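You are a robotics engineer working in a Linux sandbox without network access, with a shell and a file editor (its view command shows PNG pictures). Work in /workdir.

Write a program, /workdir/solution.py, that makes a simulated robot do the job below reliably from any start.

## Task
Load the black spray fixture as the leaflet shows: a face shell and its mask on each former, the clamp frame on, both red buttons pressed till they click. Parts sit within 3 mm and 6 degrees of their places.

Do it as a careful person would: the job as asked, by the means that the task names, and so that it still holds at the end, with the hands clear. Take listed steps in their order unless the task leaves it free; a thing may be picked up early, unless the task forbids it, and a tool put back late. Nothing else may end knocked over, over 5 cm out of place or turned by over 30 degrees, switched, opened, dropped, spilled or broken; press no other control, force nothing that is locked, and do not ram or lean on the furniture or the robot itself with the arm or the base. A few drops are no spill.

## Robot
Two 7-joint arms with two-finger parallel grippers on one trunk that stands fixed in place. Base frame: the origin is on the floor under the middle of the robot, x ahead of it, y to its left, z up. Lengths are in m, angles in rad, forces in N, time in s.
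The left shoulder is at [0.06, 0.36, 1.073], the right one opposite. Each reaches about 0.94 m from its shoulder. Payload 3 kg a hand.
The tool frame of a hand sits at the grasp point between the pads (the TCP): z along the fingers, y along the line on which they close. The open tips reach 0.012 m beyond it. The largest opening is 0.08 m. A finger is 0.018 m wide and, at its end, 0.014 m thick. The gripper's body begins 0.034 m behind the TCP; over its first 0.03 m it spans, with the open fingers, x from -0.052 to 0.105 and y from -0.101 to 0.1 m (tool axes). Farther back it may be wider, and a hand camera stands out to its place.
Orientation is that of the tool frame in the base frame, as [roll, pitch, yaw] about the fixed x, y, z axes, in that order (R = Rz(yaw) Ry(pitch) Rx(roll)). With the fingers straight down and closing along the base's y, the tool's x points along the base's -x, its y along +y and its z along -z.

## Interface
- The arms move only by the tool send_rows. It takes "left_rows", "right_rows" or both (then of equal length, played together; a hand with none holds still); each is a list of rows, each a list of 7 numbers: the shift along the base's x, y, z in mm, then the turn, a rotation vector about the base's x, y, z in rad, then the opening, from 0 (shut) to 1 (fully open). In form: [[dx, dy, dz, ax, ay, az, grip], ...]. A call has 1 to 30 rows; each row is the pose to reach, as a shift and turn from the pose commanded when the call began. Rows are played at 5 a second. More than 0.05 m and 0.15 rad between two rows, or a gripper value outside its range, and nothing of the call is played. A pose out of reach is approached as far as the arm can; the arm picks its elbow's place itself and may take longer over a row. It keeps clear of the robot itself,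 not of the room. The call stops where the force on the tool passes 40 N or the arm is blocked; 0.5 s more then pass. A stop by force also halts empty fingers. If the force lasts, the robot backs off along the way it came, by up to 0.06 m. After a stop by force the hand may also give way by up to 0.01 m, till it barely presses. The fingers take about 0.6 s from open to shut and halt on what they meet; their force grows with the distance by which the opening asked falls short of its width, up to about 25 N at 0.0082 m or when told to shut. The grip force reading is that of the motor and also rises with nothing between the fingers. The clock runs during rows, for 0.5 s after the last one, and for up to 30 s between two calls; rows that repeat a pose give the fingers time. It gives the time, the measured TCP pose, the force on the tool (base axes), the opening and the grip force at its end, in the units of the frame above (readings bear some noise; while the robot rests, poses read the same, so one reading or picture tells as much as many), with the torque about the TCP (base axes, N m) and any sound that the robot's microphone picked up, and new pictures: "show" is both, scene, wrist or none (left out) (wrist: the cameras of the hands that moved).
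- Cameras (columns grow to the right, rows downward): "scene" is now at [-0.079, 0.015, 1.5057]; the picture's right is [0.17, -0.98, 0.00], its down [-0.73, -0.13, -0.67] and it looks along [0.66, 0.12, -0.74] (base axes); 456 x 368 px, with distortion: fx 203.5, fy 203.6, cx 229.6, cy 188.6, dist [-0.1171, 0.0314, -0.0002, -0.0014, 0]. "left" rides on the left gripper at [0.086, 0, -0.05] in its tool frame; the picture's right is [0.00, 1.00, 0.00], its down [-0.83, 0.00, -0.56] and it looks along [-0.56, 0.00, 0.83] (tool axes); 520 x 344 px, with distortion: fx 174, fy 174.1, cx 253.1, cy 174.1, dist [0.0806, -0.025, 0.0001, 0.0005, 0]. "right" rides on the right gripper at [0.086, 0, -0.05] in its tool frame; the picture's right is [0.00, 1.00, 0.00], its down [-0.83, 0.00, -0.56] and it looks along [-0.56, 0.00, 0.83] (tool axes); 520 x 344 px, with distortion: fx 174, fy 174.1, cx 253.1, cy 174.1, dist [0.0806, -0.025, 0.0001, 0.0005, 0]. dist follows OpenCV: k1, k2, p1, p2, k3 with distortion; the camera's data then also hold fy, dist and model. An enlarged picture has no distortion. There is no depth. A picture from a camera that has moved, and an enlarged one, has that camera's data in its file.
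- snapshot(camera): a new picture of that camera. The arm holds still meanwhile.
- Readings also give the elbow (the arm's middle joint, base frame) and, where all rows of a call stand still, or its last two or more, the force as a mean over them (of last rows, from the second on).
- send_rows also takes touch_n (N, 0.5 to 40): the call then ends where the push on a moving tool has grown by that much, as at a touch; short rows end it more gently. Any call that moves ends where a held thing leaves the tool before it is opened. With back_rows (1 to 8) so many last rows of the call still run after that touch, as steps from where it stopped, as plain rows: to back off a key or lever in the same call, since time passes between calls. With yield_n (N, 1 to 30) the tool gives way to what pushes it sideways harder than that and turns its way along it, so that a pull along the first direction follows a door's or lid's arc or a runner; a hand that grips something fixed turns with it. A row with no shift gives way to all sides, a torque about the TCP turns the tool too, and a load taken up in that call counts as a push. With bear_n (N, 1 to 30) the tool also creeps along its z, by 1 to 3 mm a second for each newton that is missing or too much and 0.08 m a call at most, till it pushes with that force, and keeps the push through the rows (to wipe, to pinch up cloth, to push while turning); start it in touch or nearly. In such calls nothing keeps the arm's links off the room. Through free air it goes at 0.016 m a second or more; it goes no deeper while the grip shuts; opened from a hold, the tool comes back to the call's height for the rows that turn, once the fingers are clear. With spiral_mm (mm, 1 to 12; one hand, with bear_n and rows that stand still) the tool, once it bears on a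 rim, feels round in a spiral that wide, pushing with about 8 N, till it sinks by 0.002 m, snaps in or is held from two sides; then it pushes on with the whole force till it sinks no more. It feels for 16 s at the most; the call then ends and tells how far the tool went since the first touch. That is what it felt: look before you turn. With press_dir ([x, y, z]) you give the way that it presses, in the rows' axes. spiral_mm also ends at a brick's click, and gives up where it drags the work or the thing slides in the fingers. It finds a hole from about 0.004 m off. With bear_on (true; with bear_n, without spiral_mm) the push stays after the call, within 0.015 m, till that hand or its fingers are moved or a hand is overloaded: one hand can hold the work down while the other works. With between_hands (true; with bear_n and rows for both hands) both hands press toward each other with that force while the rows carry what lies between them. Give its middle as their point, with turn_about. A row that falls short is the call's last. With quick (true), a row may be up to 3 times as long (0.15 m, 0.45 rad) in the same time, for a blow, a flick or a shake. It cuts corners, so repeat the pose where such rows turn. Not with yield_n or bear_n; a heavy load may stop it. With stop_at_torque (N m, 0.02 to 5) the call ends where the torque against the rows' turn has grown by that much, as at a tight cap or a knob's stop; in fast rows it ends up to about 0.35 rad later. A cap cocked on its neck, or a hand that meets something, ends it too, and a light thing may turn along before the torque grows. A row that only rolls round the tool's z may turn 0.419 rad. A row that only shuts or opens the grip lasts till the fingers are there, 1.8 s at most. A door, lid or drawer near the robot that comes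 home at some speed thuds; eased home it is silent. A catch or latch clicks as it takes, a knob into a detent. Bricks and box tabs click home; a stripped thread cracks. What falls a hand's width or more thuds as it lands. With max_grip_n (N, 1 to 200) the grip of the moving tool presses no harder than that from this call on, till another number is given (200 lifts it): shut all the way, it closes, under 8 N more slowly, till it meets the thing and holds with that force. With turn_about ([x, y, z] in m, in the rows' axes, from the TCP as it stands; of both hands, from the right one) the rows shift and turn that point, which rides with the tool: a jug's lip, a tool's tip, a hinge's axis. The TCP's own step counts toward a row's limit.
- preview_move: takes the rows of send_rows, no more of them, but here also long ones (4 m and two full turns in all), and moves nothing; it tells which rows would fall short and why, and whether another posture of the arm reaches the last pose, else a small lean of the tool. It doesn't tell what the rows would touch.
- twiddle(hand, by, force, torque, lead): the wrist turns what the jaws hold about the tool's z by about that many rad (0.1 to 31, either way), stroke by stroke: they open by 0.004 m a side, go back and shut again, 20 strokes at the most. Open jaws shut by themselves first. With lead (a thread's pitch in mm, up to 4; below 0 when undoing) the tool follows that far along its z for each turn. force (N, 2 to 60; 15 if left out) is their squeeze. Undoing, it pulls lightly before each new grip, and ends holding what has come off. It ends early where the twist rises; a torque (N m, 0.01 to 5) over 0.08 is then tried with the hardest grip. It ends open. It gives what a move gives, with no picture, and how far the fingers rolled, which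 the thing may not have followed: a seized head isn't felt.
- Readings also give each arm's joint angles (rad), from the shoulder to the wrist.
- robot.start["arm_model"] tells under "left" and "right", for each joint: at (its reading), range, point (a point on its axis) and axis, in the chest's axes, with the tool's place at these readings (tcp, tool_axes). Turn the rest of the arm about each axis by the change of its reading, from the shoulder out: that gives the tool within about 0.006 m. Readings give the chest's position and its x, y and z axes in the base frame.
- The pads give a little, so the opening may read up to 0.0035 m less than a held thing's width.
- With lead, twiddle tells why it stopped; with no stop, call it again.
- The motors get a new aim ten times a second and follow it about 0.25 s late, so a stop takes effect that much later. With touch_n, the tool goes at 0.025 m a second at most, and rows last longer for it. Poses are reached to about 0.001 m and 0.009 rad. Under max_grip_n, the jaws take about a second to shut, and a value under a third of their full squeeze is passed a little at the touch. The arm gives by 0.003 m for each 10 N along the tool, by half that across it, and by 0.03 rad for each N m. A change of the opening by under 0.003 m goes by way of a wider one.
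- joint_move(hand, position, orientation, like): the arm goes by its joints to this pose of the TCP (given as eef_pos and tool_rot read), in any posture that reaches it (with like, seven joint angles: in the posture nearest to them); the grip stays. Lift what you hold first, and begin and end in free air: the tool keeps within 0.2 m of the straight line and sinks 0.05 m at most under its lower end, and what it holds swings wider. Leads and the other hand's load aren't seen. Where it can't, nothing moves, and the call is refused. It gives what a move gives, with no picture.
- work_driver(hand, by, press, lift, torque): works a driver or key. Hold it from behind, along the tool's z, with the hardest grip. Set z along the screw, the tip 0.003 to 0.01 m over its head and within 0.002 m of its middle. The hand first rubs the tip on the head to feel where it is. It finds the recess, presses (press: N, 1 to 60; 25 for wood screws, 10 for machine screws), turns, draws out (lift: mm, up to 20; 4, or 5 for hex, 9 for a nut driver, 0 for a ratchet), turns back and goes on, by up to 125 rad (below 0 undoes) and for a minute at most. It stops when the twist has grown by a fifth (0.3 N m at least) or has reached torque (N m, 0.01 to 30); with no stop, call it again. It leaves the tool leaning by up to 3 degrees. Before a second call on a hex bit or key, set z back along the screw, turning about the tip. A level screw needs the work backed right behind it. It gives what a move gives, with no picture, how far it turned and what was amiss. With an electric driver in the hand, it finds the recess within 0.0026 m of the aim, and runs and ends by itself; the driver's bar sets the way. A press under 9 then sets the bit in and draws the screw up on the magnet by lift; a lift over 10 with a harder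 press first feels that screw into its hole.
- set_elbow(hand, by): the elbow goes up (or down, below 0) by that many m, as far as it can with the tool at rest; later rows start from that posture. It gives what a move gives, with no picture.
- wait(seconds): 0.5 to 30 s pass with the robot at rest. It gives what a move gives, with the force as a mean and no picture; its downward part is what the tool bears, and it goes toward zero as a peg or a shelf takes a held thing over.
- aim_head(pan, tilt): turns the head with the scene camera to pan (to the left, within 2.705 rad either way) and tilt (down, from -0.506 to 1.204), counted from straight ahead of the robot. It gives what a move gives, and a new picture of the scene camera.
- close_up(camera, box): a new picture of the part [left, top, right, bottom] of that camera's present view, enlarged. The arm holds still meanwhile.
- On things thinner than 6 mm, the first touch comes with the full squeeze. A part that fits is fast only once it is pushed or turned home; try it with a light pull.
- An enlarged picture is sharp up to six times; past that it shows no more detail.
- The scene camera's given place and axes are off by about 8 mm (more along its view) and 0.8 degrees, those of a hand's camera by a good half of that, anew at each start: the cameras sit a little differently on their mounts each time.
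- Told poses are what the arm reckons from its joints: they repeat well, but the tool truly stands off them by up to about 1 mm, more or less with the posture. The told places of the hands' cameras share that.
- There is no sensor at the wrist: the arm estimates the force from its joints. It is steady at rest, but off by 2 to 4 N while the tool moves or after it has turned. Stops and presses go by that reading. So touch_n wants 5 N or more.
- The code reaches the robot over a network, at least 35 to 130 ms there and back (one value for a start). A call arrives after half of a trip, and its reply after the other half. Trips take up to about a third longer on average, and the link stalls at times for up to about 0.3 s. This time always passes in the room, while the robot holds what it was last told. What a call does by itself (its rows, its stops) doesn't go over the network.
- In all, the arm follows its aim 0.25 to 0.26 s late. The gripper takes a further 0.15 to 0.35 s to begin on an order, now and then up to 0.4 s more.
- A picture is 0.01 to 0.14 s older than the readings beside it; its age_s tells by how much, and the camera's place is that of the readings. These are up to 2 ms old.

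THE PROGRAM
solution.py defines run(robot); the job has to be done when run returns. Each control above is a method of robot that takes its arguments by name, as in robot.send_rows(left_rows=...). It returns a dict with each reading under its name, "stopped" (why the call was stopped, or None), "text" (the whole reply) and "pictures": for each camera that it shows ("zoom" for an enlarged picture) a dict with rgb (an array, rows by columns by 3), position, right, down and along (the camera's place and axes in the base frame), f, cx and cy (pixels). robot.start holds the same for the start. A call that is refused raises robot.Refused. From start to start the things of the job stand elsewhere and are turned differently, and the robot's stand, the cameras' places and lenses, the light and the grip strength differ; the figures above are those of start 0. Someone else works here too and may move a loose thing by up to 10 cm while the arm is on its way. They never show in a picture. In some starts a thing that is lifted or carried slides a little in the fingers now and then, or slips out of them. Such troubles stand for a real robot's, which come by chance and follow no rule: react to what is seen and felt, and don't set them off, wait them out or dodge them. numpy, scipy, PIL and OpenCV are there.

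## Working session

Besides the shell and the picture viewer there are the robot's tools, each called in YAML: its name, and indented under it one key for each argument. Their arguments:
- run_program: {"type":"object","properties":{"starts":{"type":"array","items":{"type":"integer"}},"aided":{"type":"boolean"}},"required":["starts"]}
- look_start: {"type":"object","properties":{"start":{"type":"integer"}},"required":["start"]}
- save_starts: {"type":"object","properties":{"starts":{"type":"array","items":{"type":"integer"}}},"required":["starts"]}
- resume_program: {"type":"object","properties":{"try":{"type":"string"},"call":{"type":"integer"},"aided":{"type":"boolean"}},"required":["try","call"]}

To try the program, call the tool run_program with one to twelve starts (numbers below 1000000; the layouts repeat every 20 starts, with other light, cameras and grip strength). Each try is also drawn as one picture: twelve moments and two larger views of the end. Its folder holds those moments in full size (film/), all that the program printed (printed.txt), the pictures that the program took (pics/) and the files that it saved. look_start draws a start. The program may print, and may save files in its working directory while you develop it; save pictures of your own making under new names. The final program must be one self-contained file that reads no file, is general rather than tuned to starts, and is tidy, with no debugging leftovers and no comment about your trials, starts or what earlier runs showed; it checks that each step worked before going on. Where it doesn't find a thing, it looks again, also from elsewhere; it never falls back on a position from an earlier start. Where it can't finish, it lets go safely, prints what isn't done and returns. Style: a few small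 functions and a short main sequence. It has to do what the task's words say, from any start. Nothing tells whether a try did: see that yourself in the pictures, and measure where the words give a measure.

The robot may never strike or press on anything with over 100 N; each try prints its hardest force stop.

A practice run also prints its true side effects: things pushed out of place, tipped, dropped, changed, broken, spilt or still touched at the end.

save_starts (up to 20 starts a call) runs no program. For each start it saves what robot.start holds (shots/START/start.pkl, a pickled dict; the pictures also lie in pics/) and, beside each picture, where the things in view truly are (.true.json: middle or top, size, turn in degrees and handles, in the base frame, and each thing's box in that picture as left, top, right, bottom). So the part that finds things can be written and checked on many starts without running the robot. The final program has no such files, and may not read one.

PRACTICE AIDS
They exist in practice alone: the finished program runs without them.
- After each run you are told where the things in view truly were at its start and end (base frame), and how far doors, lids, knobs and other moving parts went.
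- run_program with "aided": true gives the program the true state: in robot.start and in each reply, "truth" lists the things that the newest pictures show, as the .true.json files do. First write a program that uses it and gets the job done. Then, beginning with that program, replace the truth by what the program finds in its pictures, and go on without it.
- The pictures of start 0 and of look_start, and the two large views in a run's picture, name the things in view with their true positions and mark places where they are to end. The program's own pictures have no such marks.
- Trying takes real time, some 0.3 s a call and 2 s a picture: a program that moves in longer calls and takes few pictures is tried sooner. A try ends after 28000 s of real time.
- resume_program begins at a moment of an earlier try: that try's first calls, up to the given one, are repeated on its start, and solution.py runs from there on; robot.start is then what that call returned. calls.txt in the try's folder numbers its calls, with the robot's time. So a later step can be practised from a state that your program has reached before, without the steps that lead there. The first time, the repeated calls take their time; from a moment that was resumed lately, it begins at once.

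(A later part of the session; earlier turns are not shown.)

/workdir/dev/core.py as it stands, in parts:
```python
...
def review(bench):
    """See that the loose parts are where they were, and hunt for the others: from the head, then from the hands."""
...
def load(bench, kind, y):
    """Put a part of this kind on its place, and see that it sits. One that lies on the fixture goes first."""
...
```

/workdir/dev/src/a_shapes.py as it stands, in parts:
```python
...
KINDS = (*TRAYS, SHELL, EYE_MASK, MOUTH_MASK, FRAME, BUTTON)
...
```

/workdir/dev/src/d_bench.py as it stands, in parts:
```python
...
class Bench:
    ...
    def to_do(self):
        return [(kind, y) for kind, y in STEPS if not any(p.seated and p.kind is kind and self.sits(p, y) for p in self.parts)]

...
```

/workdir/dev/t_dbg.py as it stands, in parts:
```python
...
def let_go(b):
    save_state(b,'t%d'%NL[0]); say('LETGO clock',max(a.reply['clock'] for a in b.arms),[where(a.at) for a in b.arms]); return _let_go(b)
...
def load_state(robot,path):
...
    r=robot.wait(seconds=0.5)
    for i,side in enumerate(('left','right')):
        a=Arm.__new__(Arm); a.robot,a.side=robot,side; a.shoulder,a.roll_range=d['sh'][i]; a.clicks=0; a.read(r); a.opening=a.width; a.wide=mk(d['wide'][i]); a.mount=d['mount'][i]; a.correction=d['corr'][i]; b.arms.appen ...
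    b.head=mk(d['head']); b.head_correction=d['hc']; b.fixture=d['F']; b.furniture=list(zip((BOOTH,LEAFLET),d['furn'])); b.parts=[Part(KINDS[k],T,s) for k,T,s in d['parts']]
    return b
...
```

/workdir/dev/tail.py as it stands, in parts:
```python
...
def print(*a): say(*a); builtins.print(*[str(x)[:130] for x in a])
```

```bash
cd /workdir/dev; cat src/e_parts.py src/f_handle.py src/g_job.py
```

```text
# ---------------------------------------------------------------- finding the parts

TILES = [(x, y) for x in (-0.14, 0.17) for y in (-0.29, 0.01, 0.31)]     # beside the fixture, covering the bench


def middle_of(kind, T):
    return pose(apply(T, kind.shape.middle))


def around(kind, T, margin):
    """The corners of a box that holds a part, with a margin."""
    return patch(T, *(kind.shape.half + margin))


def has_colour(view, kind, T):
    return norm(view.colour(kind.shape, T) - kind.colour) < 0.45


def likeness(views, kind, T, others=()):
    return min(match(view, kind.shape, T, others) * has_colour(view, kind, T) for view in views)


def is_new(bench, kind, T):
    return all(norm(middle_of(kind, T) - middle_of(kind, p.pose)) > 0.7 * min(kind.shape.half)
               for p in bench.parts if p.kind.name == kind.name)


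def scan(view, kind, middle, span, step, keep, tilt=(0, 0)):
    """Scored poses within a span of the middle that have the edges and the colour of a part with this tilt."""
    turn = 2 * np.pi / (kind.symmetry if norm(tilt) in FLAT else 1)
    yaws = np.linspace(0, turn, max(1, int(turn * kind.shape.radius / step / 1.5)), endpoint=False)
    tumble = pose(kind.shape.middle, tilt=tilt) @ pose(-kind.shape.middle)
    return [hit for hit in search(view, kind.shape, middle, (span, span), step, yaws, keep, tumble)
            if has_colour(view, kind, hit[1])]


def resting(bench, kind, T):
    """A seen pose, put flat on what is under it if it nearly is."""
    flat = pose((*T[:2, 3], bench.on_bench(0, 0)[2, 3] if kind in TRAYS else bench.floor(T)), yaw_of(T))
    return flat if kind.shape.moved(T, flat) < 6 * MM else T


def spot(views, kind, guess, span, others=()):
    """The pose of a part within a span of a guess, or None. It keeps the guess's height and tilt if they fit."""
    score = partial(likeness, views, kind, others=others)
    guesses = [guess] + [T for _, T in scan(views[-1], kind, guess, span, 2 * MM, 2)]
    if kind in (EYE_MASK, MOUTH_MASK):
        guesses += [T @ pose(yaw=np.pi) for T in guesses[1:2]]
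    level = max((locate(kind.shape, views, T, (5 * MM, 0.3 * MM, 0.007, 0.1), others=others)[0] for T in guesses), key=score)
    free, _ = locate(kind.shape, views, level, (5 * MM, 4 * MM, 0.1, 0.1), others=others)
    best = free if score(free) > score(level) + 0.1 else level
    return best if score(best) > 0.5 else None


def views_of(bench, arm, kind, points):
    """The hand's view of a part; the frame's ends are out of its sight, so the head looks too."""
    views = [arm.look(points)]
    if kind is FRAME:
        views.append(bench.overlook(points))
        views[1].blockers.append((hand_shape(round(arm.width / MM)), inv(views[1].pose) @ arm.at))
    return views


def hand_view(bench, points, aside=0.0):
    """A view of these points from high above, by the hand that is nearer to them."""
    arm = min(bench.arms, key=lambda a: norm(a.shoulder - points.mean(0)))
    x, y, _ = apply(inv(bench.fixture), points.mean(0))
    park(bench, *(a for a in bench.arms if a is not arm))
    travel(bench, arm, bench.on_bench(np.clip(x, -0.2, 0.08), np.clip(y, -0.35, 0.24) + aside, 0.2))
    return arm.look(points)


def overview(bench, look):
    """Views that cover the bench, each with its middle."""
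    park(bench, *bench.arms)
    return [(T, look(patch(T, 0.2, 0.21))) for T in (bench.on_bench(x, y) for x, y in TILES)]


def hints(tiles, kind, tilts):
    """Rough poses of a part in these views, the likeliest first, each with the view."""
    step = 3 * MM if kind.shape.radius < 0.1 else 4.5 * MM
    hits = [(*hit, view) for T, view in tiles for tilt in tilts
            for hit in scan(view, kind, raised(T, kind.lies_at), 0.16, step, 10, tilt)]
    return [hit[1:] for hit in sorted(hits, key=lambda hit: -hit[0])]


def confirm(bench, kind, T):
    """Note a loose part if the head sees it close to this pose."""
    if bench.lacks(kind) and is_new(bench, kind, T):
        T = spot([bench.overlook(around(kind, T, 25 * MM))], kind, resting(bench, kind, T), 10 * MM)
        if T is not None and is_new(bench, kind, T):
            bench.parts.append(Part(kind, T))


def survey(bench):
    """Find the parts as they were laid out."""
    tiles = overview(bench, bench.overlook)
    for kind in KINDS:
        for T, _ in hints(tiles, kind, [(0, 0)])[:10]:
            confirm(bench, kind, T)


def triangulate(views, kind, T, eye):
    """Fit a rough pose, whose distance from the eye is in doubt, to other views."""
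    ray = unit(eye - T[:3, 3])
    T = max((pose(ray * way) @ T for way in np.arange(-12, 80, 4) * MM),
            key=lambda T: sum(match(view, kind.shape, T, blur=1.5 * MM) for view in views))
    return locate(kind.shape, views, T, (6 * MM, 6 * MM, 0.25, 0.25), (4, 3, 3, 2, *WIDTHS))[0]


def hunt(bench, kind, look):
    """Find parts that were moved or fell, however they lie, by two views of each likely place."""
    ways = np.arange(6 if kind.symmetry == 1 else 1) * np.pi / 3
    tilts = [(0, 0), (np.pi, 0)] + [(t * np.cos(way), t * np.sin(way)) for t in (0.5, SQUARE, 2.6) for way in ways]
    tiles = overview(bench, look)
    for _, view in tiles:
        view.ignore(bench.things())
    rest = hints(tiles, kind, tilts if kind.shape.radius < 0.1 else tilts[:1])
    for _ in range(6):
        if not rest or not bench.lacks(kind):
            return
        place = middle_of(kind, rest[0][0])
        here, rest = ([h for h in rest if (apart(middle_of(kind, h[0]), place) < 20 * MM) == near] for near in (True, False))
        views = [hand_view(bench, patch(place, *kind.shape.radius + (0.05, 0.03)), s * 0.06) for s in BOTH]
        fits = [triangulate(views, kind, T, view.pose[:3, 3]) for T, view in here[:14]]
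        best = max(fits, key=partial(likeness, views, kind, others=bench.things()))
        if likeness(views, kind, best, bench.things()) > 0.58 and is_new(bench, kind, best):
            bench.parts.append(Part(kind, best))


def review(bench):
    """See that the loose parts are where they were, and hunt for the others: from the head, then from the hands."""
    last = [p for p in bench.parts if not p.seated and p is not bench.wanted]
    bench.parts = [p for p in bench.parts if p.seated]
    for part in last:
        confirm(bench, part.kind, part.pose)
    for kind, look in product(KINDS, (bench.overlook, partial(hand_view, bench))):
        if bench.lacks(kind):
            hunt(bench, kind, look)


def free_spot(bench, kind):
    """The barest place before the fixture, within reach of both arms."""
    park(bench, *bench.arms)
    spots = [bench.on_bench(x, y, 3 * MM) for x in (-0.13, -0.16, -0.19) for y in np.linspace(-0.16, 0.04, 11)]
    view = bench.overlook(np.vstack([around(kind, T, 40 * MM) for T in spots]))
    edges = norm(edge_field(view, 2.0), axis=2)
    dx, dy = kind.shape.half + 30 * MM
    floor = np.reshape(np.meshgrid(np.linspace(-dx, dx, 40), np.linspace(-dy, dy, 40), 0), (3, -1)).T
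    return min(spots, key=lambda T: sample(edges, view.pixels(apply(inv(view.pose) @ T, floor))[None]).mean())


# ---------------------------------------------------------------- handling

GAP = 8 * MM                 # how much wider than a part the open jaws stand
MEETING = (0.45, 0, 0.96)    # where the hands pass a part


@dataclass(eq=False)
class Hold:
    """A way to take a part from its origin to a goal; hand is the hand's pose in the part's frame."""
    arm: Arm
    part: Part
    grasp: Grasp
    hand: np.ndarray
    origin: np.ndarray
    goal: np.ndarray


def awkwardness(bench, arm, part, hand, opening):
    """The cost of a hand pose at a part, from the room round the hand and the arm's posture."""
    if not arm.reaches(hand):
        return np.inf
    room = min(apply(hand, hand_points(opening))[:, 2].min() - bench.on_bench(0, 0)[2, 3],
               clearance(hand, opening, bench.things(but=part)), clearance(hand, opening, bench.furniture) / 4)
    if room < 0.5 * MM:
        return np.inf
    return (3 * max(0, 1 - room / (4 * MM)) + 2 * max(0, 0.25 - arm.roll_margin(hand))
            + 10 * max(0, arm.stretch(hand) - 0.62) + 0.15 * abs(yaw_of(hand)))


def choose(bench, parts, goals, lean, last):
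    """The best way to take one of these parts to one of these goals, or None; the last choice is favoured."""
    best, least = None, np.inf
    for part, arm, grasp in product(parts, bench.arms, parts[0].kind.grasps):
        cost = grasp.flaw + 0.3 * (apart(part.pose, arm.at) > 0.3)
        cost -= 1.5 * (last is not None and (arm, part, grasp) == (last.arm, last.part, last.grasp))
        if grasp.lean <= lean and cost < least:
            cost += awkwardness(bench, arm, part, part.pose @ grasp.pose, grasp.width + GAP)
            for goal in goals:
                if cost < least and (total := cost + awkwardness(bench, arm, part, goal @ grasp.pose, grasp.width + GAP)) < least:
                    best, least = Hold(arm, part, grasp, grasp.pose, part.pose, goal), total
    return best


def approach(bench, parts, goals, lean):
    """Bring a hand just over one of the parts, looking at it on the way; None if no grasp of that lean will do."""
    hold, low = None, False
    for _ in range(8):
        hold = choose(bench, parts, goals, lean, hold)
        if hold is None:
            return None
        arm, part, hand = hold.arm, hold.part, hold.part.pose @ hold.hand
        bench.wanted = part
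        over = apart(inv(hand) @ arm.at, np.eye(4)) < 15 * MM and norm((arm.at - hand)[:3, :3]) < 0.3
        if over and low:
            return hold
        park(bench, *(a for a in bench.arms if a is not arm))
        arm.opening, low = min(hold.grasp.width + GAP, FULL_OPENING), over
        if low:
            arm.go(backed(hand, 24 * MM), step=0.02)
        else:
            travel(bench, arm, backed(hand, 75 * MM))
        views = views_of(bench, arm, part.kind, around(part.kind, part.pose, 20 * MM))
        seen = spot(views, part.kind, resting(bench, part.kind, part.pose), 16 * MM, bench.things(but=part))
        if seen is None:
            raise Trouble(f"a {part.kind.name} is not where it was")
        if apart(seen, part.pose) < 7 * MM:     # an error of the overview, which its neighbours share
            for other in bench.parts:
                if other is not part and not other.seated and apart(other.pose, seen) < 0.16:
                    other.pose = pose((*(seen - part.pose)[:2, 3], 0)) @ other.pose
        part.pose = seen
    raise Trouble("the hand did not get over a part")


def grip(bench, hold):
    """Lower the hand round the part and shut it."""
    arm, hand = hold.arm, hold.part.pose @ hold.hand
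    arm.go(backed(hand, 20 * MM), step=8 * MM)
    if not arm.move(hand, step=2.5 * MM, touch_n=6):
        if (inv(hand) @ arm.at)[2, 3] > 8 * MM:
            raise Trouble(f"a finger met something beside the {hold.part.kind.name}")
        arm.go(backed(arm.at, MM))
    arm.jaws(0)
    if abs(arm.width - hold.grasp.width) > 5 * MM:
        raise Trouble(f"the grip missed the {hold.part.kind.name}")
    hold.hand, bench.hold = backed(hold.hand, (inv(hand) @ arm.at)[2, 3]), hold


def carry(bench, hold, goal):
    """Take the held part to a pose, no higher on the way than the things under it demand."""
    arm, cell, origin = hold.arm, 4 * MM, bench.fixture[:2, 3] - 1.0
    heights = np.full((500, 500), bench.on_bench(0, 0, 19 * MM)[2, 3])     # over mat and paint masks too

    def cells(points):
        return tuple(((points[:, :2] - origin) / cell).astype(int).T)

    for shape, T in bench.things(but=hold.part):
        np.maximum.at(heights, cells(apply(T, shape.points)), apply(T, shape.points)[:, 2])
    heights = maximum_filter(heights, 7)
    outline = hold.part.kind.shape.points
    load = np.vstack([apply(inv(hold.hand), np.vstack([outline, outline * (0.5, 0.5, 1)])), hand_points(arm.width)])
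    hands = [arm.at, *arm.path(arm.at, route(bench, arm, goal @ hold.hand), 15 * MM)]
    lows = [T[2, 3] + (heights[cells(apply(T, load))] - apply(T, load)[:, 2]).max() + 5 * MM for T in hands]
    arm.go(*(raised(T, z - T[2, 3]) for T, z in zip(hands, maximum_filter(lows, 3))), goal @ hold.hand, step=16 * MM)


def measure(bench, hold):
    """See how the held part lies to the fixture and correct the grasp to suit; gives the largest change."""
    arm, part, kind = hold.arm, hold.part, hold.part.kind
    guess = arm.at @ inv(hold.hand)
    views = views_of(bench, arm, kind, np.vstack([around(kind, guess, 8 * MM), patch(hold.goal, 0.05, 0.045)]))
    for view in views:
        others = bench.seated() + [(kind.shape, guess)]
        seen, found = locate(FIXTURE, [view], bench.fixture, (1.5 * MM, MM, 0.003, 0.004), others=others)
        if found < 0.4:
            raise Trouble("the fixture is not in view")
        view.pose = bench.fixture @ inv(seen) @ view.pose
    play = (3 * MM, 1.5 * MM, 2 * MM, 0.006, 0.05, 0.02)      # what the pads leave free, in the hand's frame
    x, _ = fit(kind.shape, views, lambda x: [inv(v.pose) @ arm.at @ nudge(x) @ inv(hold.hand) for v in views], play)
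    hold.hand = hold.hand @ inv(nudge(x))
    part.pose = arm.at @ inv(hold.hand)
    if match(views[0], kind.shape, part.pose) < 0.5:
        raise Trouble(f"the {kind.name} is not in the hand as it was gripped")
    return kind.shape.moved(guess, part.pose)


def lower(hold):
    """Push the lined-up part down to its seat; tells whether it got there."""
    arm, stroke = hold.arm, hold.part.kind.stroke
    home = hold.goal @ hold.hand
    if arm.move(raised(home, stroke - 5 * MM), step=1.2 * MM, touch_n=8):
        arm.move(raised(home, -1.5 * MM), step=2.5 * MM, touch_n=12)
    return (arm.at - home)[2, 3] < 2 * MM


def release(bench, hold):
    hold.part.pose, bench.hold = hold.arm.at @ inv(hold.hand), None
    hold.arm.jaws(hold.grasp.width + GAP)
    hold.arm.go(backed(hold.arm.at, 35 * MM), step=8 * MM)


def seat(bench, hold):
    """Carry the held part over its place, line it up and put it on."""
    arm, kind = hold.arm, hold.part.kind
    hover = raised(hold.goal, kind.stroke + 7 * MM)
    carry(bench, hold, hover)
    for _ in range(6):
        if measure(bench, hold) < 2.5 * MM:
            arm.settle(raised(hover, -4.5 * MM) @ hold.hand, kind.shape.radius)
            if lower(hold):
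                return release(bench, hold)
        arm.go(raised(arm.at, (hover @ hold.hand - arm.at)[2, 3]), hover @ hold.hand, step=4 * MM)
    raise Trouble(f"the {kind.name} did not go on")


def set_down(bench, hold):
    """Put the held part down at its goal on the bench."""
    carry(bench, hold, raised(hold.goal, 16 * MM))
    hold.arm.move(raised(hold.goal, -6 * MM) @ hold.hand, step=2 * MM, touch_n=6)
    release(bench, hold)


def hand_over(bench, hold, place):
    """Pass a part that is held from below to the other hand; gives that hand's hold, bound for the place."""
    giver, part = hold.arm, hold.part
    taker, side = next(a for a in bench.arms if a is not giver), np.sign(giver.shoulder[1])
    give = pose(MEETING, tilt=(-side * SQUARE, 0))
    part.pose = give @ inv(hold.hand)

    def cost(grasp):
        hand = part.pose @ grasp.pose
        room = clearance(hand, grasp.width + GAP, [(hand_shape(round(giver.width / MM)), give)])
        return grasp.flaw + 10 * grasp.lean + 100 * (room < 2 * MM) + 5 * hand[2, 0]

    grasp = min(part.kind.grasps, key=cost)
    take = part.pose @ grasp.pose
    taken = Hold(taker, part, grasp, grasp.pose, *[place @ pose(yaw=-yaw_of(grasp.pose))] * 2)
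    taker.opening = min(grasp.width + GAP, FULL_OPENING)
    for arm, hand in ((giver, give), (taker, take)):
        aside = backed(hand, 0.14)
        travel(bench, arm, pose(aside[:3, 3], yaw_of(aside)))
        arm.go(aside, backed(hand, 0.04 * (arm is taker)))
    part.pose = giver.at @ inv(hold.hand)
    grip(bench, taken)
    giver.jaws(hold.grasp.width + GAP)
    giver.go(backed(give, 0.04), backed(give, 0.14), step=0.02)
    park(bench, giver)
    taker.go(pose(take[:3, 3]))
    return taken


def press(arm, button, clicks):
    """Push a button down with the shut fingertips till the arm has heard more than this many clicks."""
    top = pose(apply(button.pose, (0, 0, 34 * MM)), yaw_of(arm.at))
    arm.jaws(0)
    for force in (18, 32):
        arm.settle(raised(top, 4 * MM), 0)
        arm.move(raised(top, -6 * MM - force * 0.4 * MM), step=1.5 * MM, touch_n=force)
        arm.move(raised(top, 20 * MM), step=0.01)
        if arm.clicks > clicks:
            return
    raise Trouble("a button did not click")


# ---------------------------------------------------------------- the job

def relay(bench, parts):
    """Put one of the parts down upright in the open, from where it can be taken to its place."""
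    kind = parts[0].kind
    place = free_spot(bench, kind)
    turned = [place @ pose(yaw=yaw) for yaw in np.arange(-2, 2.1, 0.5)]
    tipped = [T @ pose(tilt=(0.4 * np.cos(way), 0.4 * np.sin(way))) for T in turned[::2] for way in np.arange(8) * np.pi / 4]
    tipped = [raised(T, place[2, 3] - apply(T, kind.shape.corners)[:, 2].min()) for T in tipped]
    for goals, lean in (([place], 0.3), (turned, 1), (tipped, 1), ([p.pose for p in parts if p.pose[2, 2] < 0], np.pi)):
        if hold := approach(bench, parts, goals, lean):
            grip(bench, hold)
            set_down(bench, hand_over(bench, hold, place) if hold.grasp.lean > 1 else hold)
            hold.part.pose = pose((*hold.part.pose[:2, 3], place[2, 3]), yaw_of(hold.part.pose))
            return [hold.part]
    raise Trouble(f"no hand can take the {kind.name}")


def load(bench, kind, y):
    """Put a part of this kind on its place, and see that it sits. One that lies on the fixture goes first."""
    parts = [p for p in bench.loose(kind) if FIXTURE.gap(apply(inv(bench.fixture) @ p.pose, kind.shape.points)) < 20 * MM]
    parts, places = parts or bench.loose(kind), bench.places(kind, y)
    if not parts:
        raise Trouble(f"no {kind.name} was found")
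    hold = approach(bench, parts, places, 0.3) or approach(bench, relay(bench, parts), places, 0.3)
    if hold is None:
        raise Trouble(f"no hand can take the {kind.name} to its place")
    grip(bench, hold)
    arm, part, clicks = hold.arm, hold.part, hold.arm.clicks
    seat(bench, hold)
    seen = spot(views_of(bench, arm, kind, around(kind, hold.goal, 10 * MM)), kind, hold.goal, 4 * MM, bench.things(but=part))
    if seen is None or not bench.sits(Part(kind, seen), y):
        raise Trouble(f"the {kind.name} does not sit right")
    if kind is BUTTON:
        press(arm, part, clicks)
    part.pose, part.seated = hold.goal, True


def let_go(bench):
    """Put back what is held, and take the hands away."""
    hold, bench.hold = bench.hold, None
    if hold and hold.arm.width > 3 * MM:
        hold.grasp.flaw += 1
        set_down(bench, replace(hold, goal=hold.origin))
    for arm in bench.arms:
        if arm.at[2, 3] < CRUISE:
            arm.jaws(max(arm.opening, arm.width + GAP))
    park(bench, *bench.arms)


def work(bench):
    """Load the parts in their order; after a mishap, let go and look for them anew."""
    for attempt in range(12):
        try:
            if attempt:
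                let_go(bench)
                review(bench)
            for kind, y in bench.to_do():
                load(bench, kind, y)
            return
        except (Trouble, bench.robot.Refused) as trouble:
            print("Trouble:", trouble)


def run(robot):
    bench = Bench(robot)
    try:
        park(bench, *bench.arms)
        find_fixture(bench)
        calibrate(bench)
        find_furniture(bench)
        survey(bench)
        work(bench)
        let_go(bench)
    except (Trouble, robot.Refused) as trouble:
        print("Giving up:", trouble)
    left = [kind.name for kind, _ in bench.to_do()]
    print("Not done: " + ", ".join(left) if left else "The fixture is loaded.")
```

```bash
cd /workdir/dev; cat t_dbg.py quiet.py; cat build.sh; cat t_e.py; cat ov.py; cat lab.py; ls /workdir /workdir/runs
```

```text
# ---- development hooks
import time, pickle, os
np.set_printoptions(precision=2,suppress=True,linewidth=170)
T0=time.time(); os.makedirs('ov',exist_ok=True); NOV=[0]
SHAPES={id(k.shape):k.name for k in KINDS}; SHAPES.update({id(FIXTURE):'fixture',id(TRAYS[0].shape):'tray0',id(TRAYS[1].shape):'tray1',id(BOOTH):'booth',id(LEAFLET):'leaflet'})
def say(*a): print('%4.0f'%(time.time()-T0),*a,flush=True)
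def six(D): return '[%s|%s]'%(' '.join('%.1f'%v for v in D[:3,3]/MM),' '.join('%.1f'%v for v in np.degrees(Rotation.from_matrix(D[:3,:3]).as_rotvec())))
def where(T): return '(%.4f %.4f %.4f y%.0f t%.1f)'%(*T[:3,3],np.degrees(yaw_of(T)),np.degrees(norm(tilt_of(T))))
def keep(tag,v,items,others=()):
    NOV[0]+=1
    d=dict(v.__dict__); d['rgb']=v.rgb.astype(np.uint8); d['heed']=np.uint8(v.heed); d['blockers']=[(next((o for o in range(0,82) if hand_shape(o) is s),None),T) for s,T in v.blockers]
    pickle.dump((tag,d,[(SHAPES[id(s)],T) for s,T in items],[(SHAPES[id(s)],T) for s,T in others]),open('ov/%03d_%s.pkl'%(NOV[0],tag),'wb'))
    return NOV[0]
_spot=spot
def spot(views,kind,guess,span,others=()):
    T=_spot(views,kind,guess,span,others)
    n=[keep('spot',view,[(kind.shape,guess if T is None else T)],others) for view in views]
    say(n,'spot',kind.name,'NONE '+where(guess) if T is None else where(T)+' d'+six(inv(guess)@T)+' m%.2f'%min(match(v,kind.shape,T,others) for v in views))
    return T
_views_of=views_of; LASTV=[None]
def views_of(*a):
    LASTV[0]=_views_of(*a); return LASTV[0]
_measure=measure
def measure(bench,hold):
    g=hold.hand
    try: return _measure(bench,hold)
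    finally:
        P=hold.arm.at@inv(hold.hand); sh=hold.part.kind.shape
        n=[keep('meas',v,[(sh,P),(FIXTURE,bench.fixture)],bench.seated()) for v in LASTV[0]]
        say(n,'  meas shift',six(inv(hold.hand)@g),'part-goal',six(inv(hold.goal)@P),'m',' '.join('%.2f/%.2f'%(match(v,sh,P),match(v,FIXTURE,bench.fixture,bench.seated()+[(sh,P)])) for v in LASTV[0]))
_move=Arm.move
def move(self,*g,**o):
    ok=_move(self,*g,**o); r=self.reply
    snd=[l for l in r['text'].split('\n') if any(w in l.lower() for w in ('thud','sound','heard','crack'))]
    if not ok or snd or VERBOSE[0]: say('   move',self.side,'ok' if ok else 'STOP %s'%str(r['stopped']).replace('the force on the tool changed by as much as was asked; the commanded pose now lies on the row\'s line, as far along as the tool got','touch'),'miss',six(inv(g[-1])@self.at),'F',self.force,'w%.1f'%(self.width/MM),snd or '')
    return ok
Arm.move=move; VERBOSE=[0]
_lower=lower
def lower(hold):
    say('  before lower',six(inv(hold.goal)@hold.arm.at@inv(hold.hand)))
    r=_lower(hold); say('  lower',r,six(inv(hold.goal)@hold.arm.at@inv(hold.hand)),'F',hold.arm.force); return r
_grip=grip
def grip(bench,hold):
    say('grip',hold.part.kind.name,hold.arm.side,'grasp',six(hold.hand),'at',where(hold.part.pose))
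    r=_grip(bench,hold); say('  width %.1f'%(hold.arm.width/MM),'clock',hold.arm.reply['clock']); return r
_press=press
def press(*a):
    VERBOSE[0]=1
    try: return _press(*a)
    finally: VERBOSE[0]=0
_load=load; NL=[0]
def load(b,kind,y):
    NL[0]+=1; save_state(b,NL[0]); say('LOAD',NL[0],kind.name,y,'clock',max(a.reply['clock'] for a in b.arms)); return _load(b,kind,y)
_let_go=let_go
def let_go(b):
    save_state(b,'t%d'%NL[0]); say('LETGO clock',max(a.reply['clock'] for a in b.arms),[where(a.at) for a in b.arms]); return _let_go(b)
SH={v:k for k,v in SHAPES.items()}
def save_state(b,name):
    d=dict(F=b.fixture,furn=[T for s,T in b.furniture],corr=[a.correction for a in b.arms],hc=b.head_correction,head={k:v for k,v in b.head.__dict__.items()},parts=[(KINDS.index(p.kind),p.pose,p.seated) for p in b.parts],
           mount=[a.mount for a in b.arms],wide=[a.wide.__dict__ for a in b.arms],sh=[(a.shoulder,a.roll_range) for a in b.arms],clock=max(a.reply['clock'] for a in b.arms))
    pickle.dump(d,open('state_%s.pkl'%name,'wb'))
def load_state(robot,path):
    d=pickle.load(open(path,'rb')); b=Bench.__new__(Bench); b.robot=robot; b.arms=[]; b.hold=b.wanted=None
    def mk(x): v=View.__new__(View); v.__dict__.update(x); v.heed=1; return v
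    r=robot.wait(seconds=0.5)
    for i,side in enumerate(('left','right')):
        a=Arm.__new__(Arm); a.robot,a.side=robot,side; a.shoulder,a.roll_range=d['sh'][i]; a.clicks=0; a.read(r); a.opening=a.width; a.wide=mk(d['wide'][i]); a.mount=d['mount'][i]; a.correction=d['corr'][i]; b.arms.append(a)
    b.head=mk(d['head']); b.head_correction=d['hc']; b.fixture=d['F']; b.furniture=list(zip((BOOTH,LEAFLET),d['furn'])); b.parts=[Part(KINDS[k],T,s) for k,T,s in d['parts']]
    return b
_hand_view=hand_view; HV=[]
def hand_view(*a):
    v=_hand_view(*a); HV.append(v); return v
_triangulate=triangulate; TRI=[]
def triangulate(views,kind,T,eye):
    R=_triangulate(views,kind,T,eye)
    if not TRI or TRI[-1][0][0] is not views[0]: TRI.append((views,[]))
    TRI[-1][1].append((likeness(views,kind,R),R,T,eye)); return R
_hunt=hunt
def hunt(b,kind,look):
    say('HUNT',kind.name,'head' if look==b.overlook else 'hand'); TRI.clear(); n=len(b.parts)
    _hunt(b,kind,look)
    for views,fits in TRI:
        f=sorted(fits,key=lambda x:-x[0]); ns=[keep('hunt',v,[(kind.shape,f[0][1])],b.things()[:n+1]) for v in views]
        pickle.dump(fits,open('ov/fits%03d.pk'%ns[0],'wb'))
        say(ns,'  place',where(f[0][1]),' '.join('%.2f@%.0f'%(x[0],np.degrees(norm(tilt_of(x[1])))) for x in f[:6]))
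    say('  hunted',[where(p.pose) for p in b.parts[n:]])
_hints=hints; NH=[0]
def hints(tiles,kind,tilts):
    r=_hints(tiles,kind,tilts)
    if len(tilts)>1: say('  tiles',[keep('tile',v,[(kind.shape,T) for T,w in r[:20] if w is v]) for _,v in tiles])
    return r
_relay=relay
def relay(b,parts): say('RELAY'); return _relay(b,parts)


import builtins
_log=open('log.txt','w')
def say(*a): builtins.print('%4.0f'%(time.time()-T0),*a,flush=True,file=_log)
def print(*a): say(*a); builtins.print(*[str(x)[:130] for x in a])
#!/bin/bash
# build.sh [tail]: core (+ a development tail) -> solution.py
cd /workdir/dev; cat src/[a-z]_*.py > core.py
if [ -n "$1" ]; then cat core.py "$1" > ../solution.py; else cp core.py ../solution.py; fi
python3 -m py_compile ../solution.py

def run(robot):
    b=load_state(robot,'/workdir/runs/016_start12/state_5.pkl'); a,r=b.arms; park(b,*b.arms)
    def show(t):
        e=np.array(a.reply['left_elbow']); w=apply(a.at,(0,0,WRIST_RISE)); n=unit(np.cross((0,0,1),w-a.shoulder))
        print(t,where(a.at),'out %.0f'%(1000*n@(e-a.shoulder)),np.round(a.reply['left_joint angles'],1),np.round(a.force))
    g=pose((0.742,0.4945,0.848),np.radians(93)); a.opening=0.076
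    ps=a.path(a.at,route(b,a,g,CRUISE),0.035); print([where(T) for T in route(b,a,g,CRUISE)][1:-2])
    a.go(*ps[:-9]); show('p')
    for T in ps[-9:]:
        ok=a.move(T,touch_n=7); show(ok)
        if not ok: break
    cv2.imwrite('h.png',robot.aim_head(pan=0.6,tilt=0.6)['pictures']['scene']['rgb'][...,::-1])
    cv2.imwrite('z.png',robot.close_up(camera='scene',box=[150,110,310,260])['pictures']['zoom']['rgb'][...,::-1])
    r.go(pose((0.45,-0.1,1.05)),pose((0.62,0.12,1.0),-np.pi/2,(0.9,0)))
    cv2.imwrite('r.png',robot.snapshot(camera='right')['pictures']['right']['rgb'][...,::-1])
from lab import *
a=sys.argv[1:]; raw='raw' in a; a=[x for x in a if x!='raw']
ns=list(map(int,a[1:])); c=min(len(ns),2 if len(ns)<=4 else 3)
showov(a[0],ns,c,780 if c<=2 else 520,540 if c<=2 else 374,raw)
import re,pickle,glob,sys,time,json
from core import *
from mont import mont
np.set_printoptions(precision=3,suppress=True,linewidth=170)
NAMES={'white face shell':SHELL,'brass eye mask':EYE_MASK,'steel mouth mask':MOUTH_MASK,'blue clamp frame':FRAME,'red clamp button':BUTTON}
HALF={SHELL:.0085,EYE_MASK:.011,MOUTH_MASK:.011,FRAME:.007,BUTTON:.011}
def truths():
    out={};cur=None
    for l in open('/workdir/dev/truths.txt'):
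        if l.startswith('START'): cur=out.setdefault(int(l.split()[1]),[]);continue
        m=re.match(r'\s+(.*?) \[(.*?)\] \[(.*?)\] (\S+) ',l)
        if m and m[1] in NAMES:
            k=NAMES[m[1]];p=np.array(eval(m[2]));p[2]-=HALF[k]
            cur.append((k,pose(p,np.radians(float(m[4])+90))))
    return out
TR=truths()
def mkview(d):
    v=View.__new__(View);v.__dict__.update(d);v.heed=np.float32(d.get("heed",1));return v
def surveys():
    for f in sorted(glob.glob('/workdir/runs/*/survey.pkl')):
        n=int(f.split('start')[1].split('/')[0]);d=pickle.load(open(f,'rb'))
        yield n,d['F'],d['furn'],[(T,mkview(v)) for T,v in d['views']]
def draw(v,items,scale=2,others=()):
    im=cv2.resize(v.rgb[...,::-1].astype(np.uint8),None,fx=scale,fy=scale,interpolation=cv2.INTER_CUBIC)
    for n,(s,T) in enumerate(items):
        _,uv,_=v.project(s,inv(v.pose)@T,400,others)
        for u in uv: cv2.circle(im,tuple(np.round(((u+.5)*scale-.5)*16).astype(int)),16,[(0,255,0),(255,0,255),(0,255,255)][n%3],-1,cv2.LINE_AA,4)
    return im
BYNAME={k.name:k.shape for k in KINDS}; BYNAME.update(tray0=TRAYS[0].shape,tray1=TRAYS[1].shape); BYNAME.update(fixture=FIXTURE,booth=BOOTH,leaflet=LEAFLET)
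KIND={k.name:k for k in KINDS}
def loadov(run,n):
    f=glob.glob('/workdir/runs/%s*/ov/%03d_*.pkl'%(run,n))[0]
    tag,d,items,others=pickle.load(open(f,'rb'))
    d['rgb']=d['rgb'].astype(np.float32); d['blockers']=[(hand_shape(o),T) for o,T in d['blockers']]
    return mkview(d),[(BYNAME[s],T) for s,T in items],[(BYNAME[s],T) for s,T in others],[s for s,T in items]
def showov(run,ns,cols=3,w=520,h=374,raw=False):
    ims=[]
    for n in ns:
        v,items,others,_=loadov(run,n); im=draw(v,[] if raw else items,2,others); cv2.putText(im,str(n),(8,30),0,1,(0,255,255),2); ims.append(im)
    mont(ims,cols,w,h)
/workdir:
__pycache__
dev
pics
runs
shots
solution.py
start0

/workdir/runs:
002_start17
003_start17
004_start17
005_start17
006_start0
006_start10
007_start101
007_start102
007_start103
007_start104
007_start105
007_start106
007_start107
007_start108
007_start109
008_start4
009_start1
010_start1
011_start1
012_start1
013_start17
013_start4
014_start4
015_start0
015_start2
015_start4
015_start6
015_start8
015_start9
016_start0
016_start1
016_start10
016_start11
016_start12
016_start13
016_start2
016_start3
016_start5
016_start6
016_start7
016_start8
017_start12
018_start12
```

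View /workdir/start0/pics/000_scene.png

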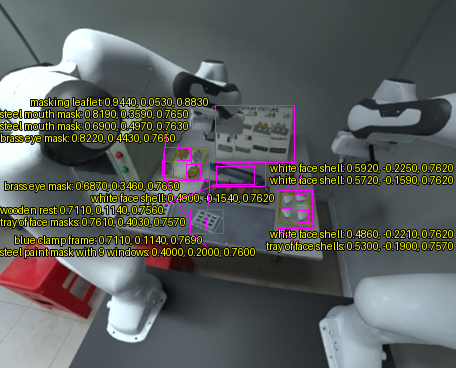

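```bash
cd /workdir/runs/016_start3; ls; sed -n 118,140p calls.txt | cut -c1-200; tail -30 log.txt | cut -c1-220; cat printed.txt; nproc; free -g
```

```text
calls.txt
film
film.png
log.txt
ov
pics
printed.txt
solution.py
state_1.pkl
state_2.pkl
state_3.pkl
state_4.pkl
state_5.pkl
state_6.pkl
state_7.pkl
state_t1.pkl
state_t4.pkl
state_t5.pkl
state_t6.pkl
state_t7.pkl
118 170.6 s send_rows
119 172.1 s send_rows
120 172.2 s close_up
121 176.0 s send_rows
122 176.1 s close_up
123 178.4 s send_rows
124 178.4 s close_up
125 180.4 s send_rows
126 182.8 s send_rows
127 184.5 s send_rows
128 189.8 s send_rows
129 190.9 s send_rows
130 194.3 s send_rows
131 196.1 s send_rows
132 196.9 s set_elbow
133 197.0 s close_up
134 197.1 s close_up
135 197.1 s close_up
136 197.2 s close_up
137 197.2 s close_up
138 197.3 s close_up
139 197.4 s close_up
140 197.8 s close_up
 482 LOAD 6 face shell -34 clock 196.9
 485 Trouble: no hand can take the face shell
 485 LETGO clock 196.9 ['(0.3297 0.4800 1.1235 y-0 t0.3)', '(0.3297 -0.4797 1.1233 y0 t0.1)']
 492 [63] spot tray (0.6882 0.4297 0.7496 y12 t0.1) d[0.0 0.0 0.0|0.0 0.1 0.0] m0.83
 494 [64] spot tray (0.5661 -0.1905 0.7496 y175 t0.4) d[-0.0 0.0 0.0|0.1 0.4 0.0] m0.78
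 495 [65] spot face shell (0.5228 -0.2216 0.7536 y-20 t0.0) d[-0.0 -0.0 0.0|-0.0 -0.0 0.3] m0.86
 497 [66] spot face shell (0.6022 0.0401 0.7518 y49 t8.6) d[-0.0 0.0 0.0|-0.0 -0.0 0.9] m0.90
 498 [67] spot brass eye mask (0.6403 0.3769 0.7535 y15 t0.1) d[0.0 0.0 -0.0|-0.0 0.0 0.0] m0.87
 500 [68] spot brass eye mask (0.7372 0.4835 0.7535 y10 t0.1) d[-0.0 -0.0 -0.0|-0.0 0.0 0.0] m0.79
 501 [69] spot steel mouth mask (0.7555 0.4016 0.7535 y14 t0.1) d[-0.0 -0.0 -0.0|-0.0 -0.0 0.0] m0.83
 503 [70] spot steel mouth mask (0.6219 0.4586 0.7535 y9 t0.0) d[0.0 -0.0 -0.0|-0.0 0.0 -0.0] m0.77
 505 [71] spot clamp frame (0.7273 0.0796 0.7616 y176 t0.1) d[0.0 -0.0 0.0|-0.0 -0.0 0.0] m0.85
 506 [72] spot red button (0.7037 -0.2273 0.7495 y3 t0.0) d[0.0 -0.0 -0.0|-0.0 0.0 0.9] m0.90
 508 [73] spot red button (0.7545 -0.2378 0.7495 y4 t0.0) d[-0.0 0.0 -0.0|0.0 0.0 -1.0] m0.89
 508 LOAD 7 face shell -34 clock 196.9
 513 Trouble: no hand can take the face shell
 513 LETGO clock 196.9 ['(0.3297 0.4800 1.1235 y-0 t0.3)', '(0.3297 -0.4797 1.1233 y0 t0.1)']
 519 [74] spot tray (0.6882 0.4298 0.7496 y12 t0.0) d[-0.0 0.0 0.0|0.0 0.0 -0.0] m0.84
 521 [75] spot tray (0.5661 -0.1905 0.7496 y175 t0.4) d[0.0 -0.0 0.0|0.1 0.4 -0.0] m0.78
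 522 [76] spot face shell (0.5228 -0.2215 0.7536 y-20 t0.1) d[0.0 0.0 0.0|-0.1 -0.0 -0.2] m0.86
 523 [77] spot face shell (0.6022 0.0401 0.7518 y49 t8.6) d[0.0 -0.0 0.0|-0.0 -0.0 0.1] m0.89
 525 [78] spot brass eye mask (0.6403 0.3769 0.7535 y15 t0.1) d[0.0 -0.0 -0.0|-0.0 0.0 -0.0] m0.87
 526 [79] spot brass eye mask (0.7372 0.4835 0.7535 y10 t0.1) d[-0.0 0.0 -0.0|-0.0 0.0 -0.0] m0.80
 528 [80] spot steel mouth mask (0.7555 0.4016 0.7535 y14 t0.1) d[-0.0 -0.0 -0.0|-0.0 -0.0 -0.0] m0.83
 530 [81] spot steel mouth mask (0.6219 0.4586 0.7535 y9 t0.0) d[0.0 0.0 -0.0|-0.0 0.0 0.0] m0.76
 531 [82] spot clamp frame (0.7273 0.0796 0.7616 y176 t0.1) d[-0.0 -0.0 0.0|-0.0 -0.0 0.0] m0.85
 533 [83] spot red button (0.7037 -0.2273 0.7495 y4 t0.0) d[-0.0 0.0 -0.0|-0.0 0.0 1.1] m0.90
 534 [84] spot red button (0.7544 -0.2379 0.7495 y4 t0.0) d[-0.0 -0.1 -0.0|-0.0 0.0 0.1] m0.89
 534 Giving up: the face shell could not be loaded
 534 Not done: ['face shell', 'face shell', 'brass eye mask', 'brass eye mask', 'steel mouth mask', 'steel mouth mask', 'clamp frame', 'red button', 'red button']
Trouble: a finger met something beside the face shell
Trouble: the right arm was stopped (stopped in row 22 (right hand): the held thing left the tool; the commanded pose is now the measured on
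Trouble: no hand can take the face shell
Trouble: no hand can take the face shell
Trouble: no hand can take the face shell
Giving up: the face shell could not be loaded
Not done: ['face shell', 'face shell', 'brass eye mask', 'brass eye mask', 'steel mouth mask', 'steel mouth mask', 'clamp frame', 'red butto
2
               total        used        free      shared  buff/cache   available
Mem:               3           0           3           0           0           3
Swap:              0           0           0
```

```bash
cd /workdir/dev; python3 - <<'E'
import pickle
from core import *
d=pickle.load(open('/workdir/runs/016_start3/state_t4.pkl','rb'))
for k,T,s in d['parts']: print(k,T[:3,3].round(3),s)
print([k.name for k in KINDS])
E
grep -n "LOAD\|LETGO\|Trouble" /workdir/runs/016_start3/log.txt | cut -c1-150 | head -20; diff <(grep -n "^KINDS" bak/src_016/a_shapes.py) <(grep -n "^KINDS" src/a_shapes.py)
```

```text
0 [0.688 0.43  0.75 ] False
1 [ 0.567 -0.186  0.75 ] False
2 [0.59  0.135 0.762] True
2 [0.59  0.203 0.762] True
2 [ 0.611 -0.15   0.754] False
2 [ 0.524 -0.218  0.754] False
3 [0.64  0.377 0.754] False
3 [0.737 0.484 0.754] False
4 [0.756 0.402 0.754] False
4 [0.622 0.459 0.754] False
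5 [0.727 0.08  0.762] False
6 [ 0.704 -0.224  0.75 ] False
6 [ 0.755 -0.236  0.75 ] False
['tray', 'tray', 'face shell', 'brass eye mask', 'steel mouth mask', 'clamp frame', 'red button']
14: 215 LOAD 1 face shell 102 clock 55.2
19: 256 Trouble: a finger met something beside the face shell
20: 256 LETGO clock 98.3 ['(0.3297 0.4800 1.1235 y-0 t0.3)', '(0.6124 -0.2184 0.7817 y-5 t0.4)']
34: 289 LOAD 2 face shell 102 clock 104.7
43: 335 LOAD 3 face shell 34 clock 140.9
54: 387 LOAD 4 face shell -34 clock 172.1
60: 413 Trouble: the right arm was stopped (stopped in row 22 (right hand): the held thing left the tool; the commanded pose is now the measured one)
61: 413 LETGO clock 189.8 ['(0.3297 0.4800 1.1235 y-0 t0.3)', '(0.5965 0.0645 0.8193 y21 t0.2)']
74: 453 LOAD 5 face shell -34 clock 196.9
75: 459 Trouble: no hand can take the face shell
76: 459 LETGO clock 196.9 ['(0.3297 0.4800 1.1235 y-0 t0.3)', '(0.3297 -0.4797 1.1233 y0 t0.1)']
88: 482 LOAD 6 face shell -34 clock 196.9
89: 485 Trouble: no hand can take the face shell
90: 485 LETGO clock 196.9 ['(0.3297 0.4800 1.1235 y-0 t0.3)', '(0.3297 -0.4797 1.1233 y0 t0.1)']
102: 508 LOAD 7 face shell -34 clock 196.9
103: 513 Trouble: no hand can take the face shell
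104: 513 LETGO clock 196.9 ['(0.3297 0.4800 1.1235 y-0 t0.3)', '(0.3297 -0.4797 1.1233 y0 t0.1)']
1c1
< 270:KINDS = (*TRAYS, SHELL, EYE_MASK, MOUTH_MASK, FRAME, BUTTON)
---
> 277:KINDS = (*TRAYS, SHELL, EYE_MASK, MOUTH_MASK, FRAME, BUTTON)
```

```bash
cd /workdir/dev; cat > t_e.py <<'E'

def run(robot):
    b=load_state(robot,'/workdir/runs/016_start3/state_t4.pkl'); b.wanted=b.parts[4]
    review(b)
    for kind,y in b.to_do()[:1]: load(b,kind,y)
    let_go(b)
E
cat t_dbg.py quiet.py t_e.py > tail2.py; ./build.sh tail2.py
```

```text
(no output)
```

resume_program:
  try: "016_start3"
  call: 132

```text
start 3: the program crashed; ended at 295 s after 59 calls; force stops 1, the hardest at 44 N; side effects: face shell is still touched; face shell is still touched; picture: runs/019_start3/film.png
truly, at the start (base frame, m): white face shell middle [0.501, -0.147, 0.762], turned -15.0 degrees; brass eye mask middle [0.64, 0.377, 0.765], turned -74.0 degrees; white face shell middle [0.523, -0.219, 0.762], turned -108.0 degrees; brass eye mask middle [0.737, 0.484, 0.765], turned -79.0 degrees; white face shell middle [0.609, -0.156, 0.762], turned -101.0 degrees; steel mouth mask middle [0.622, 0.459, 0.765], turned -80.0 degrees; white face shell middle [0.605, -0.225, 0.762], turned -73.0 degrees; steel mouth mask middle [0.755, 0.402, 0.765], turned -75.0 degrees; blue clamp frame middle [0.727, 0.08, 0.769], turned -94.0 degrees; red clamp button middle [0.703, -0.226, 0.761], turned -143.0 degrees; red clamp button middle [0.754, -0.236, 0.761], turned 46.0 degrees; wooden rest middle [0.727, 0.08, 0.756], turned -94.0 degrees; masking leaflet middle [0.911, -0.051, 0.883], turned -85.0 degrees; steel paint mask with 9 windows middle [0.4, 0.2, 0.76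], turned -104.0 degrees; tray of face shells middle [0.567, -0.188, 0.757], turned -93.0 degrees
truly, at the end (base frame, m): white face shell middle [0.589, 0.134, 0.77], turned -90.0 degrees; brass eye mask middle [0.64, 0.377, 0.765], turned -74.0 degrees; white face shell middle [0.591, 0.066, 0.793], turned -88.0 degrees; brass eye mask middle [0.737, 0.484, 0.765], turned -79.0 degrees; white face shell middle [0.585, 0.035, 0.776], turned -39.0 degrees; steel mouth mask middle [0.622, 0.459, 0.765], turned -80.0 degrees; white face shell middle [0.589, 0.202, 0.77], turned -90.0 degrees; steel mouth mask middle [0.755, 0.402, 0.765], turned -75.0 degrees; blue clamp frame middle [0.727, 0.08, 0.769], turned -94.0 degrees; red clamp button middle [0.703, -0.226, 0.761], turned -143.0 degrees; red clamp button middle [0.754, -0.236, 0.761], turned 46.0 degrees; wooden rest middle [0.727, 0.08, 0.756], turned -94.0 degrees; steel paint mask with 9 windows middle [0.4, 0.2, 0.76], turned -104.0 degrees; tray of face shells middle [0.567, -0.191, 0.757], turned -94.0 degrees; green start button of the right fume booth middle [0.508, 0.604, 0.898], slid to -0.0 (shut 0.0, open 0.004); masking leaflet middle [0.911, -0.051, 0.883], turned -85.0 degrees
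truly, parts that move: red stop button of the right fume booth slides from 0 (shut) to 4 (open) mm: -0 at the start, -0 to -0 on the way, -0 at the end; green start button of the right fume booth slides from 0 (shut) to 4 (open) mm: -0 at the start, -0 to -0 on the way, -0 at the end; fan speed knob of the right fume booth turns from 0 (shut) to 120 (open) degrees: 0 at the start, 0 to 0 on the way, 0 at the end
Traceback (most recent call last):
  File "solution.py", line 1256, in run
    for kind,y in b.to_do()[:1]: load(b,kind,y)
                                 ~~~~^^^^^^^^^^
  File "solution.py", line 1205, in load
    NL[0]+=1; save_state(b,NL[0]); say('LOAD',NL[0],kind.name,y,'clock',max(a.reply['clock'] for a in b.arms)); return _load(b,kind,y)
                                                                                                                       ~~~~~^^^^^^^^^^
  File "solution.py", line 1102, in load
    seat(bench, hold)
    ~~~~^^^^^^^^^^^^^
  File "solution.py", line 1017, in seat
    arm.settle(raised(hover, -4.5 * MM) @ hold.hand, kind.shape.radius)
    ~~~~~~~~~~^^^^^^^^^^^^^^^^^^^^^^^^^^^^^^^^^^^^^^^^^^^^^^^^^^^^^^^^^
  File "solution.py", line 532, in settle
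    self.go(goal, step=8 * MM)
    ~~~~~~~^^^^^^^^^^^^^^^^^^^
  File "solution.py", line 527, in go
    raise Trouble(f"the {self.side} arm was stopped ({self.reply['stopped']})")
<run_path>.Trouble: the right arm was stopped (stopped in row 1 (right hand): the force on the tool passed its limit at 44 N (the readings are from after the stop); the commanded pose is now the measured one)
```

```bash
cd /workdir/runs/019_start3; cut -c1-250 log.txt; ls ov
```

```text
 209 [1] spot tray (0.6881 0.4297 0.7496 y12 t0.1) d[-0.1 0.0 0.0|0.0 0.1 0.0] m0.84
 211 [2] spot tray (0.5663 -0.1905 0.7496 y176 t0.4) d[0.5 4.5 0.0|0.2 0.3 -0.4] m0.78
 212 [3] spot face shell (0.5231 -0.2217 0.7536 y-20 t0.0) d[0.5 -4.0 0.0|-0.0 0.0 -0.4] m0.86
 214 [4] spot brass eye mask (0.6403 0.3769 0.7535 y15 t0.1) d[-0.0 0.0 -0.0|-0.1 0.0 -0.0] m0.87
 216 [5] spot brass eye mask (0.7372 0.4835 0.7535 y10 t0.1) d[0.0 -0.0 -0.0|-0.0 0.1 -0.0] m0.79
 217 [6] spot steel mouth mask (0.7555 0.4016 0.7535 y14 t0.1) d[0.0 -0.0 -0.0|-0.0 -0.0 0.0] m0.82
 219 [7] spot steel mouth mask (0.6219 0.4586 0.7535 y9 t0.0) d[0.0 0.0 -0.0|-0.0 0.0 -0.0] m0.76
 221 [8] spot clamp frame (0.7274 0.0796 0.7616 y176 t0.1) d[0.0 0.0 0.0|-0.0 -0.0 0.0] m0.84
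 222 [9] spot red button (0.7037 -0.2273 0.7496 y1 t0.0) d[-0.5 -3.2 -0.0|-0.0 0.0 0.7] m0.90
 223 [10] spot red button (0.7547 -0.2378 0.7495 y3 t0.0) d[-0.8 -1.9 -0.0|0.0 0.0 1.5] m0.90
 223 HUNT face shell head
 257   tiles [11, 12, 13, 14, 15, 16]
 337 [17, 18]   place (0.8873 0.1651 0.7900 y70 t93.5) 0.22@94 0.21@82 0.17@82 0.17@79 0.14@72 0.11@107
 337 [19, 20]   place (0.8740 0.1619 0.7807 y-116 t83.3) 0.26@83 0.24@79 0.17@91 0.12@108 0.10@108 0.08@95
 337 [21, 22]   place (0.8502 0.1566 0.7590 y-0 t73.1) 0.25@73 0.24@100 0.22@96 0.19@106 0.17@87 0.02@97
 337 [23, 24]   place (0.8302 0.1383 0.7724 y-110 t81.7) 0.32@82 0.28@88 0.27@96 0.27@96 0.23@92 0.18@86
 337 [25, 26]   place (0.8489 -0.2665 0.7857 y4 t81.5) 0.47@82 0.45@82 0.44@92 0.41@92 0.40@95 0.40@93
 337 [27, 28]   place (0.8436 0.0001 0.8134 y85 t142.0) 0.62@142 0.51@143 0.48@143 0.45@31 0.43@31 0.42@144
 337   hunted ['(0.8436 0.0001 0.8134 y85 t142.0)']
 337 LOAD 1 face shell -34 clock 271.0
 344 [29] spot face shell (0.5241 -0.2200 0.7537 y-19 t0.1) d[0.4 2.0 0.1|-0.0 -0.1 0.8] m0.88
 347 [30] spot face shell (0.5241 -0.2197 0.7536 y-19 t0.1) d[-0.1 0.3 0.1|0.0 -0.1 -0.1] m0.89
 347 grip face shell right grasp [6.4 -2.0 23.0|0.0 0.0 21.2] at (0.5241 -0.2197 0.7536 y-19 t0.1)
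 354   width 41.9 clock 283.5
 367 [31]   meas shift [-0.3 0.2 0.6|-0.1 2.7 -0.5] part-goal [0.5 0.0 25.6|-1.4 1.9 -0.7] m 0.60/0.64
 376    move right STOP stopped in row 1 (right hand): the force on the tool passed its limit at 44 N (the readings are from after the stop); the commanded pose is now the measured one miss [1.6 -1.0 3.5|-0.3 -0.4 -0.1] F [ 0.8 -0.8  2.1] w43.6 
001_spot.pkl
002_spot.pkl
003_spot.pkl
004_spot.pkl
005_spot.pkl
006_spot.pkl
007_spot.pkl
008_spot.pkl
009_spot.pkl
010_spot.pkl
011_tile.pkl
012_tile.pkl
013_tile.pkl
014_tile.pkl
015_tile.pkl
016_tile.pkl
017_hunt.pkl
018_hunt.pkl
019_hunt.pkl
020_hunt.pkl
021_hunt.pkl
022_hunt.pkl
023_hunt.pkl
024_hunt.pkl
025_hunt.pkl
026_hunt.pkl
027_hunt.pkl
028_hunt.pkl
029_spot.pkl
030_spot.pkl
031_meas.pkl
fits017.pk
fits019.pk
fits021.pk
fits023.pk
fits025.pk
fits027.pk
```

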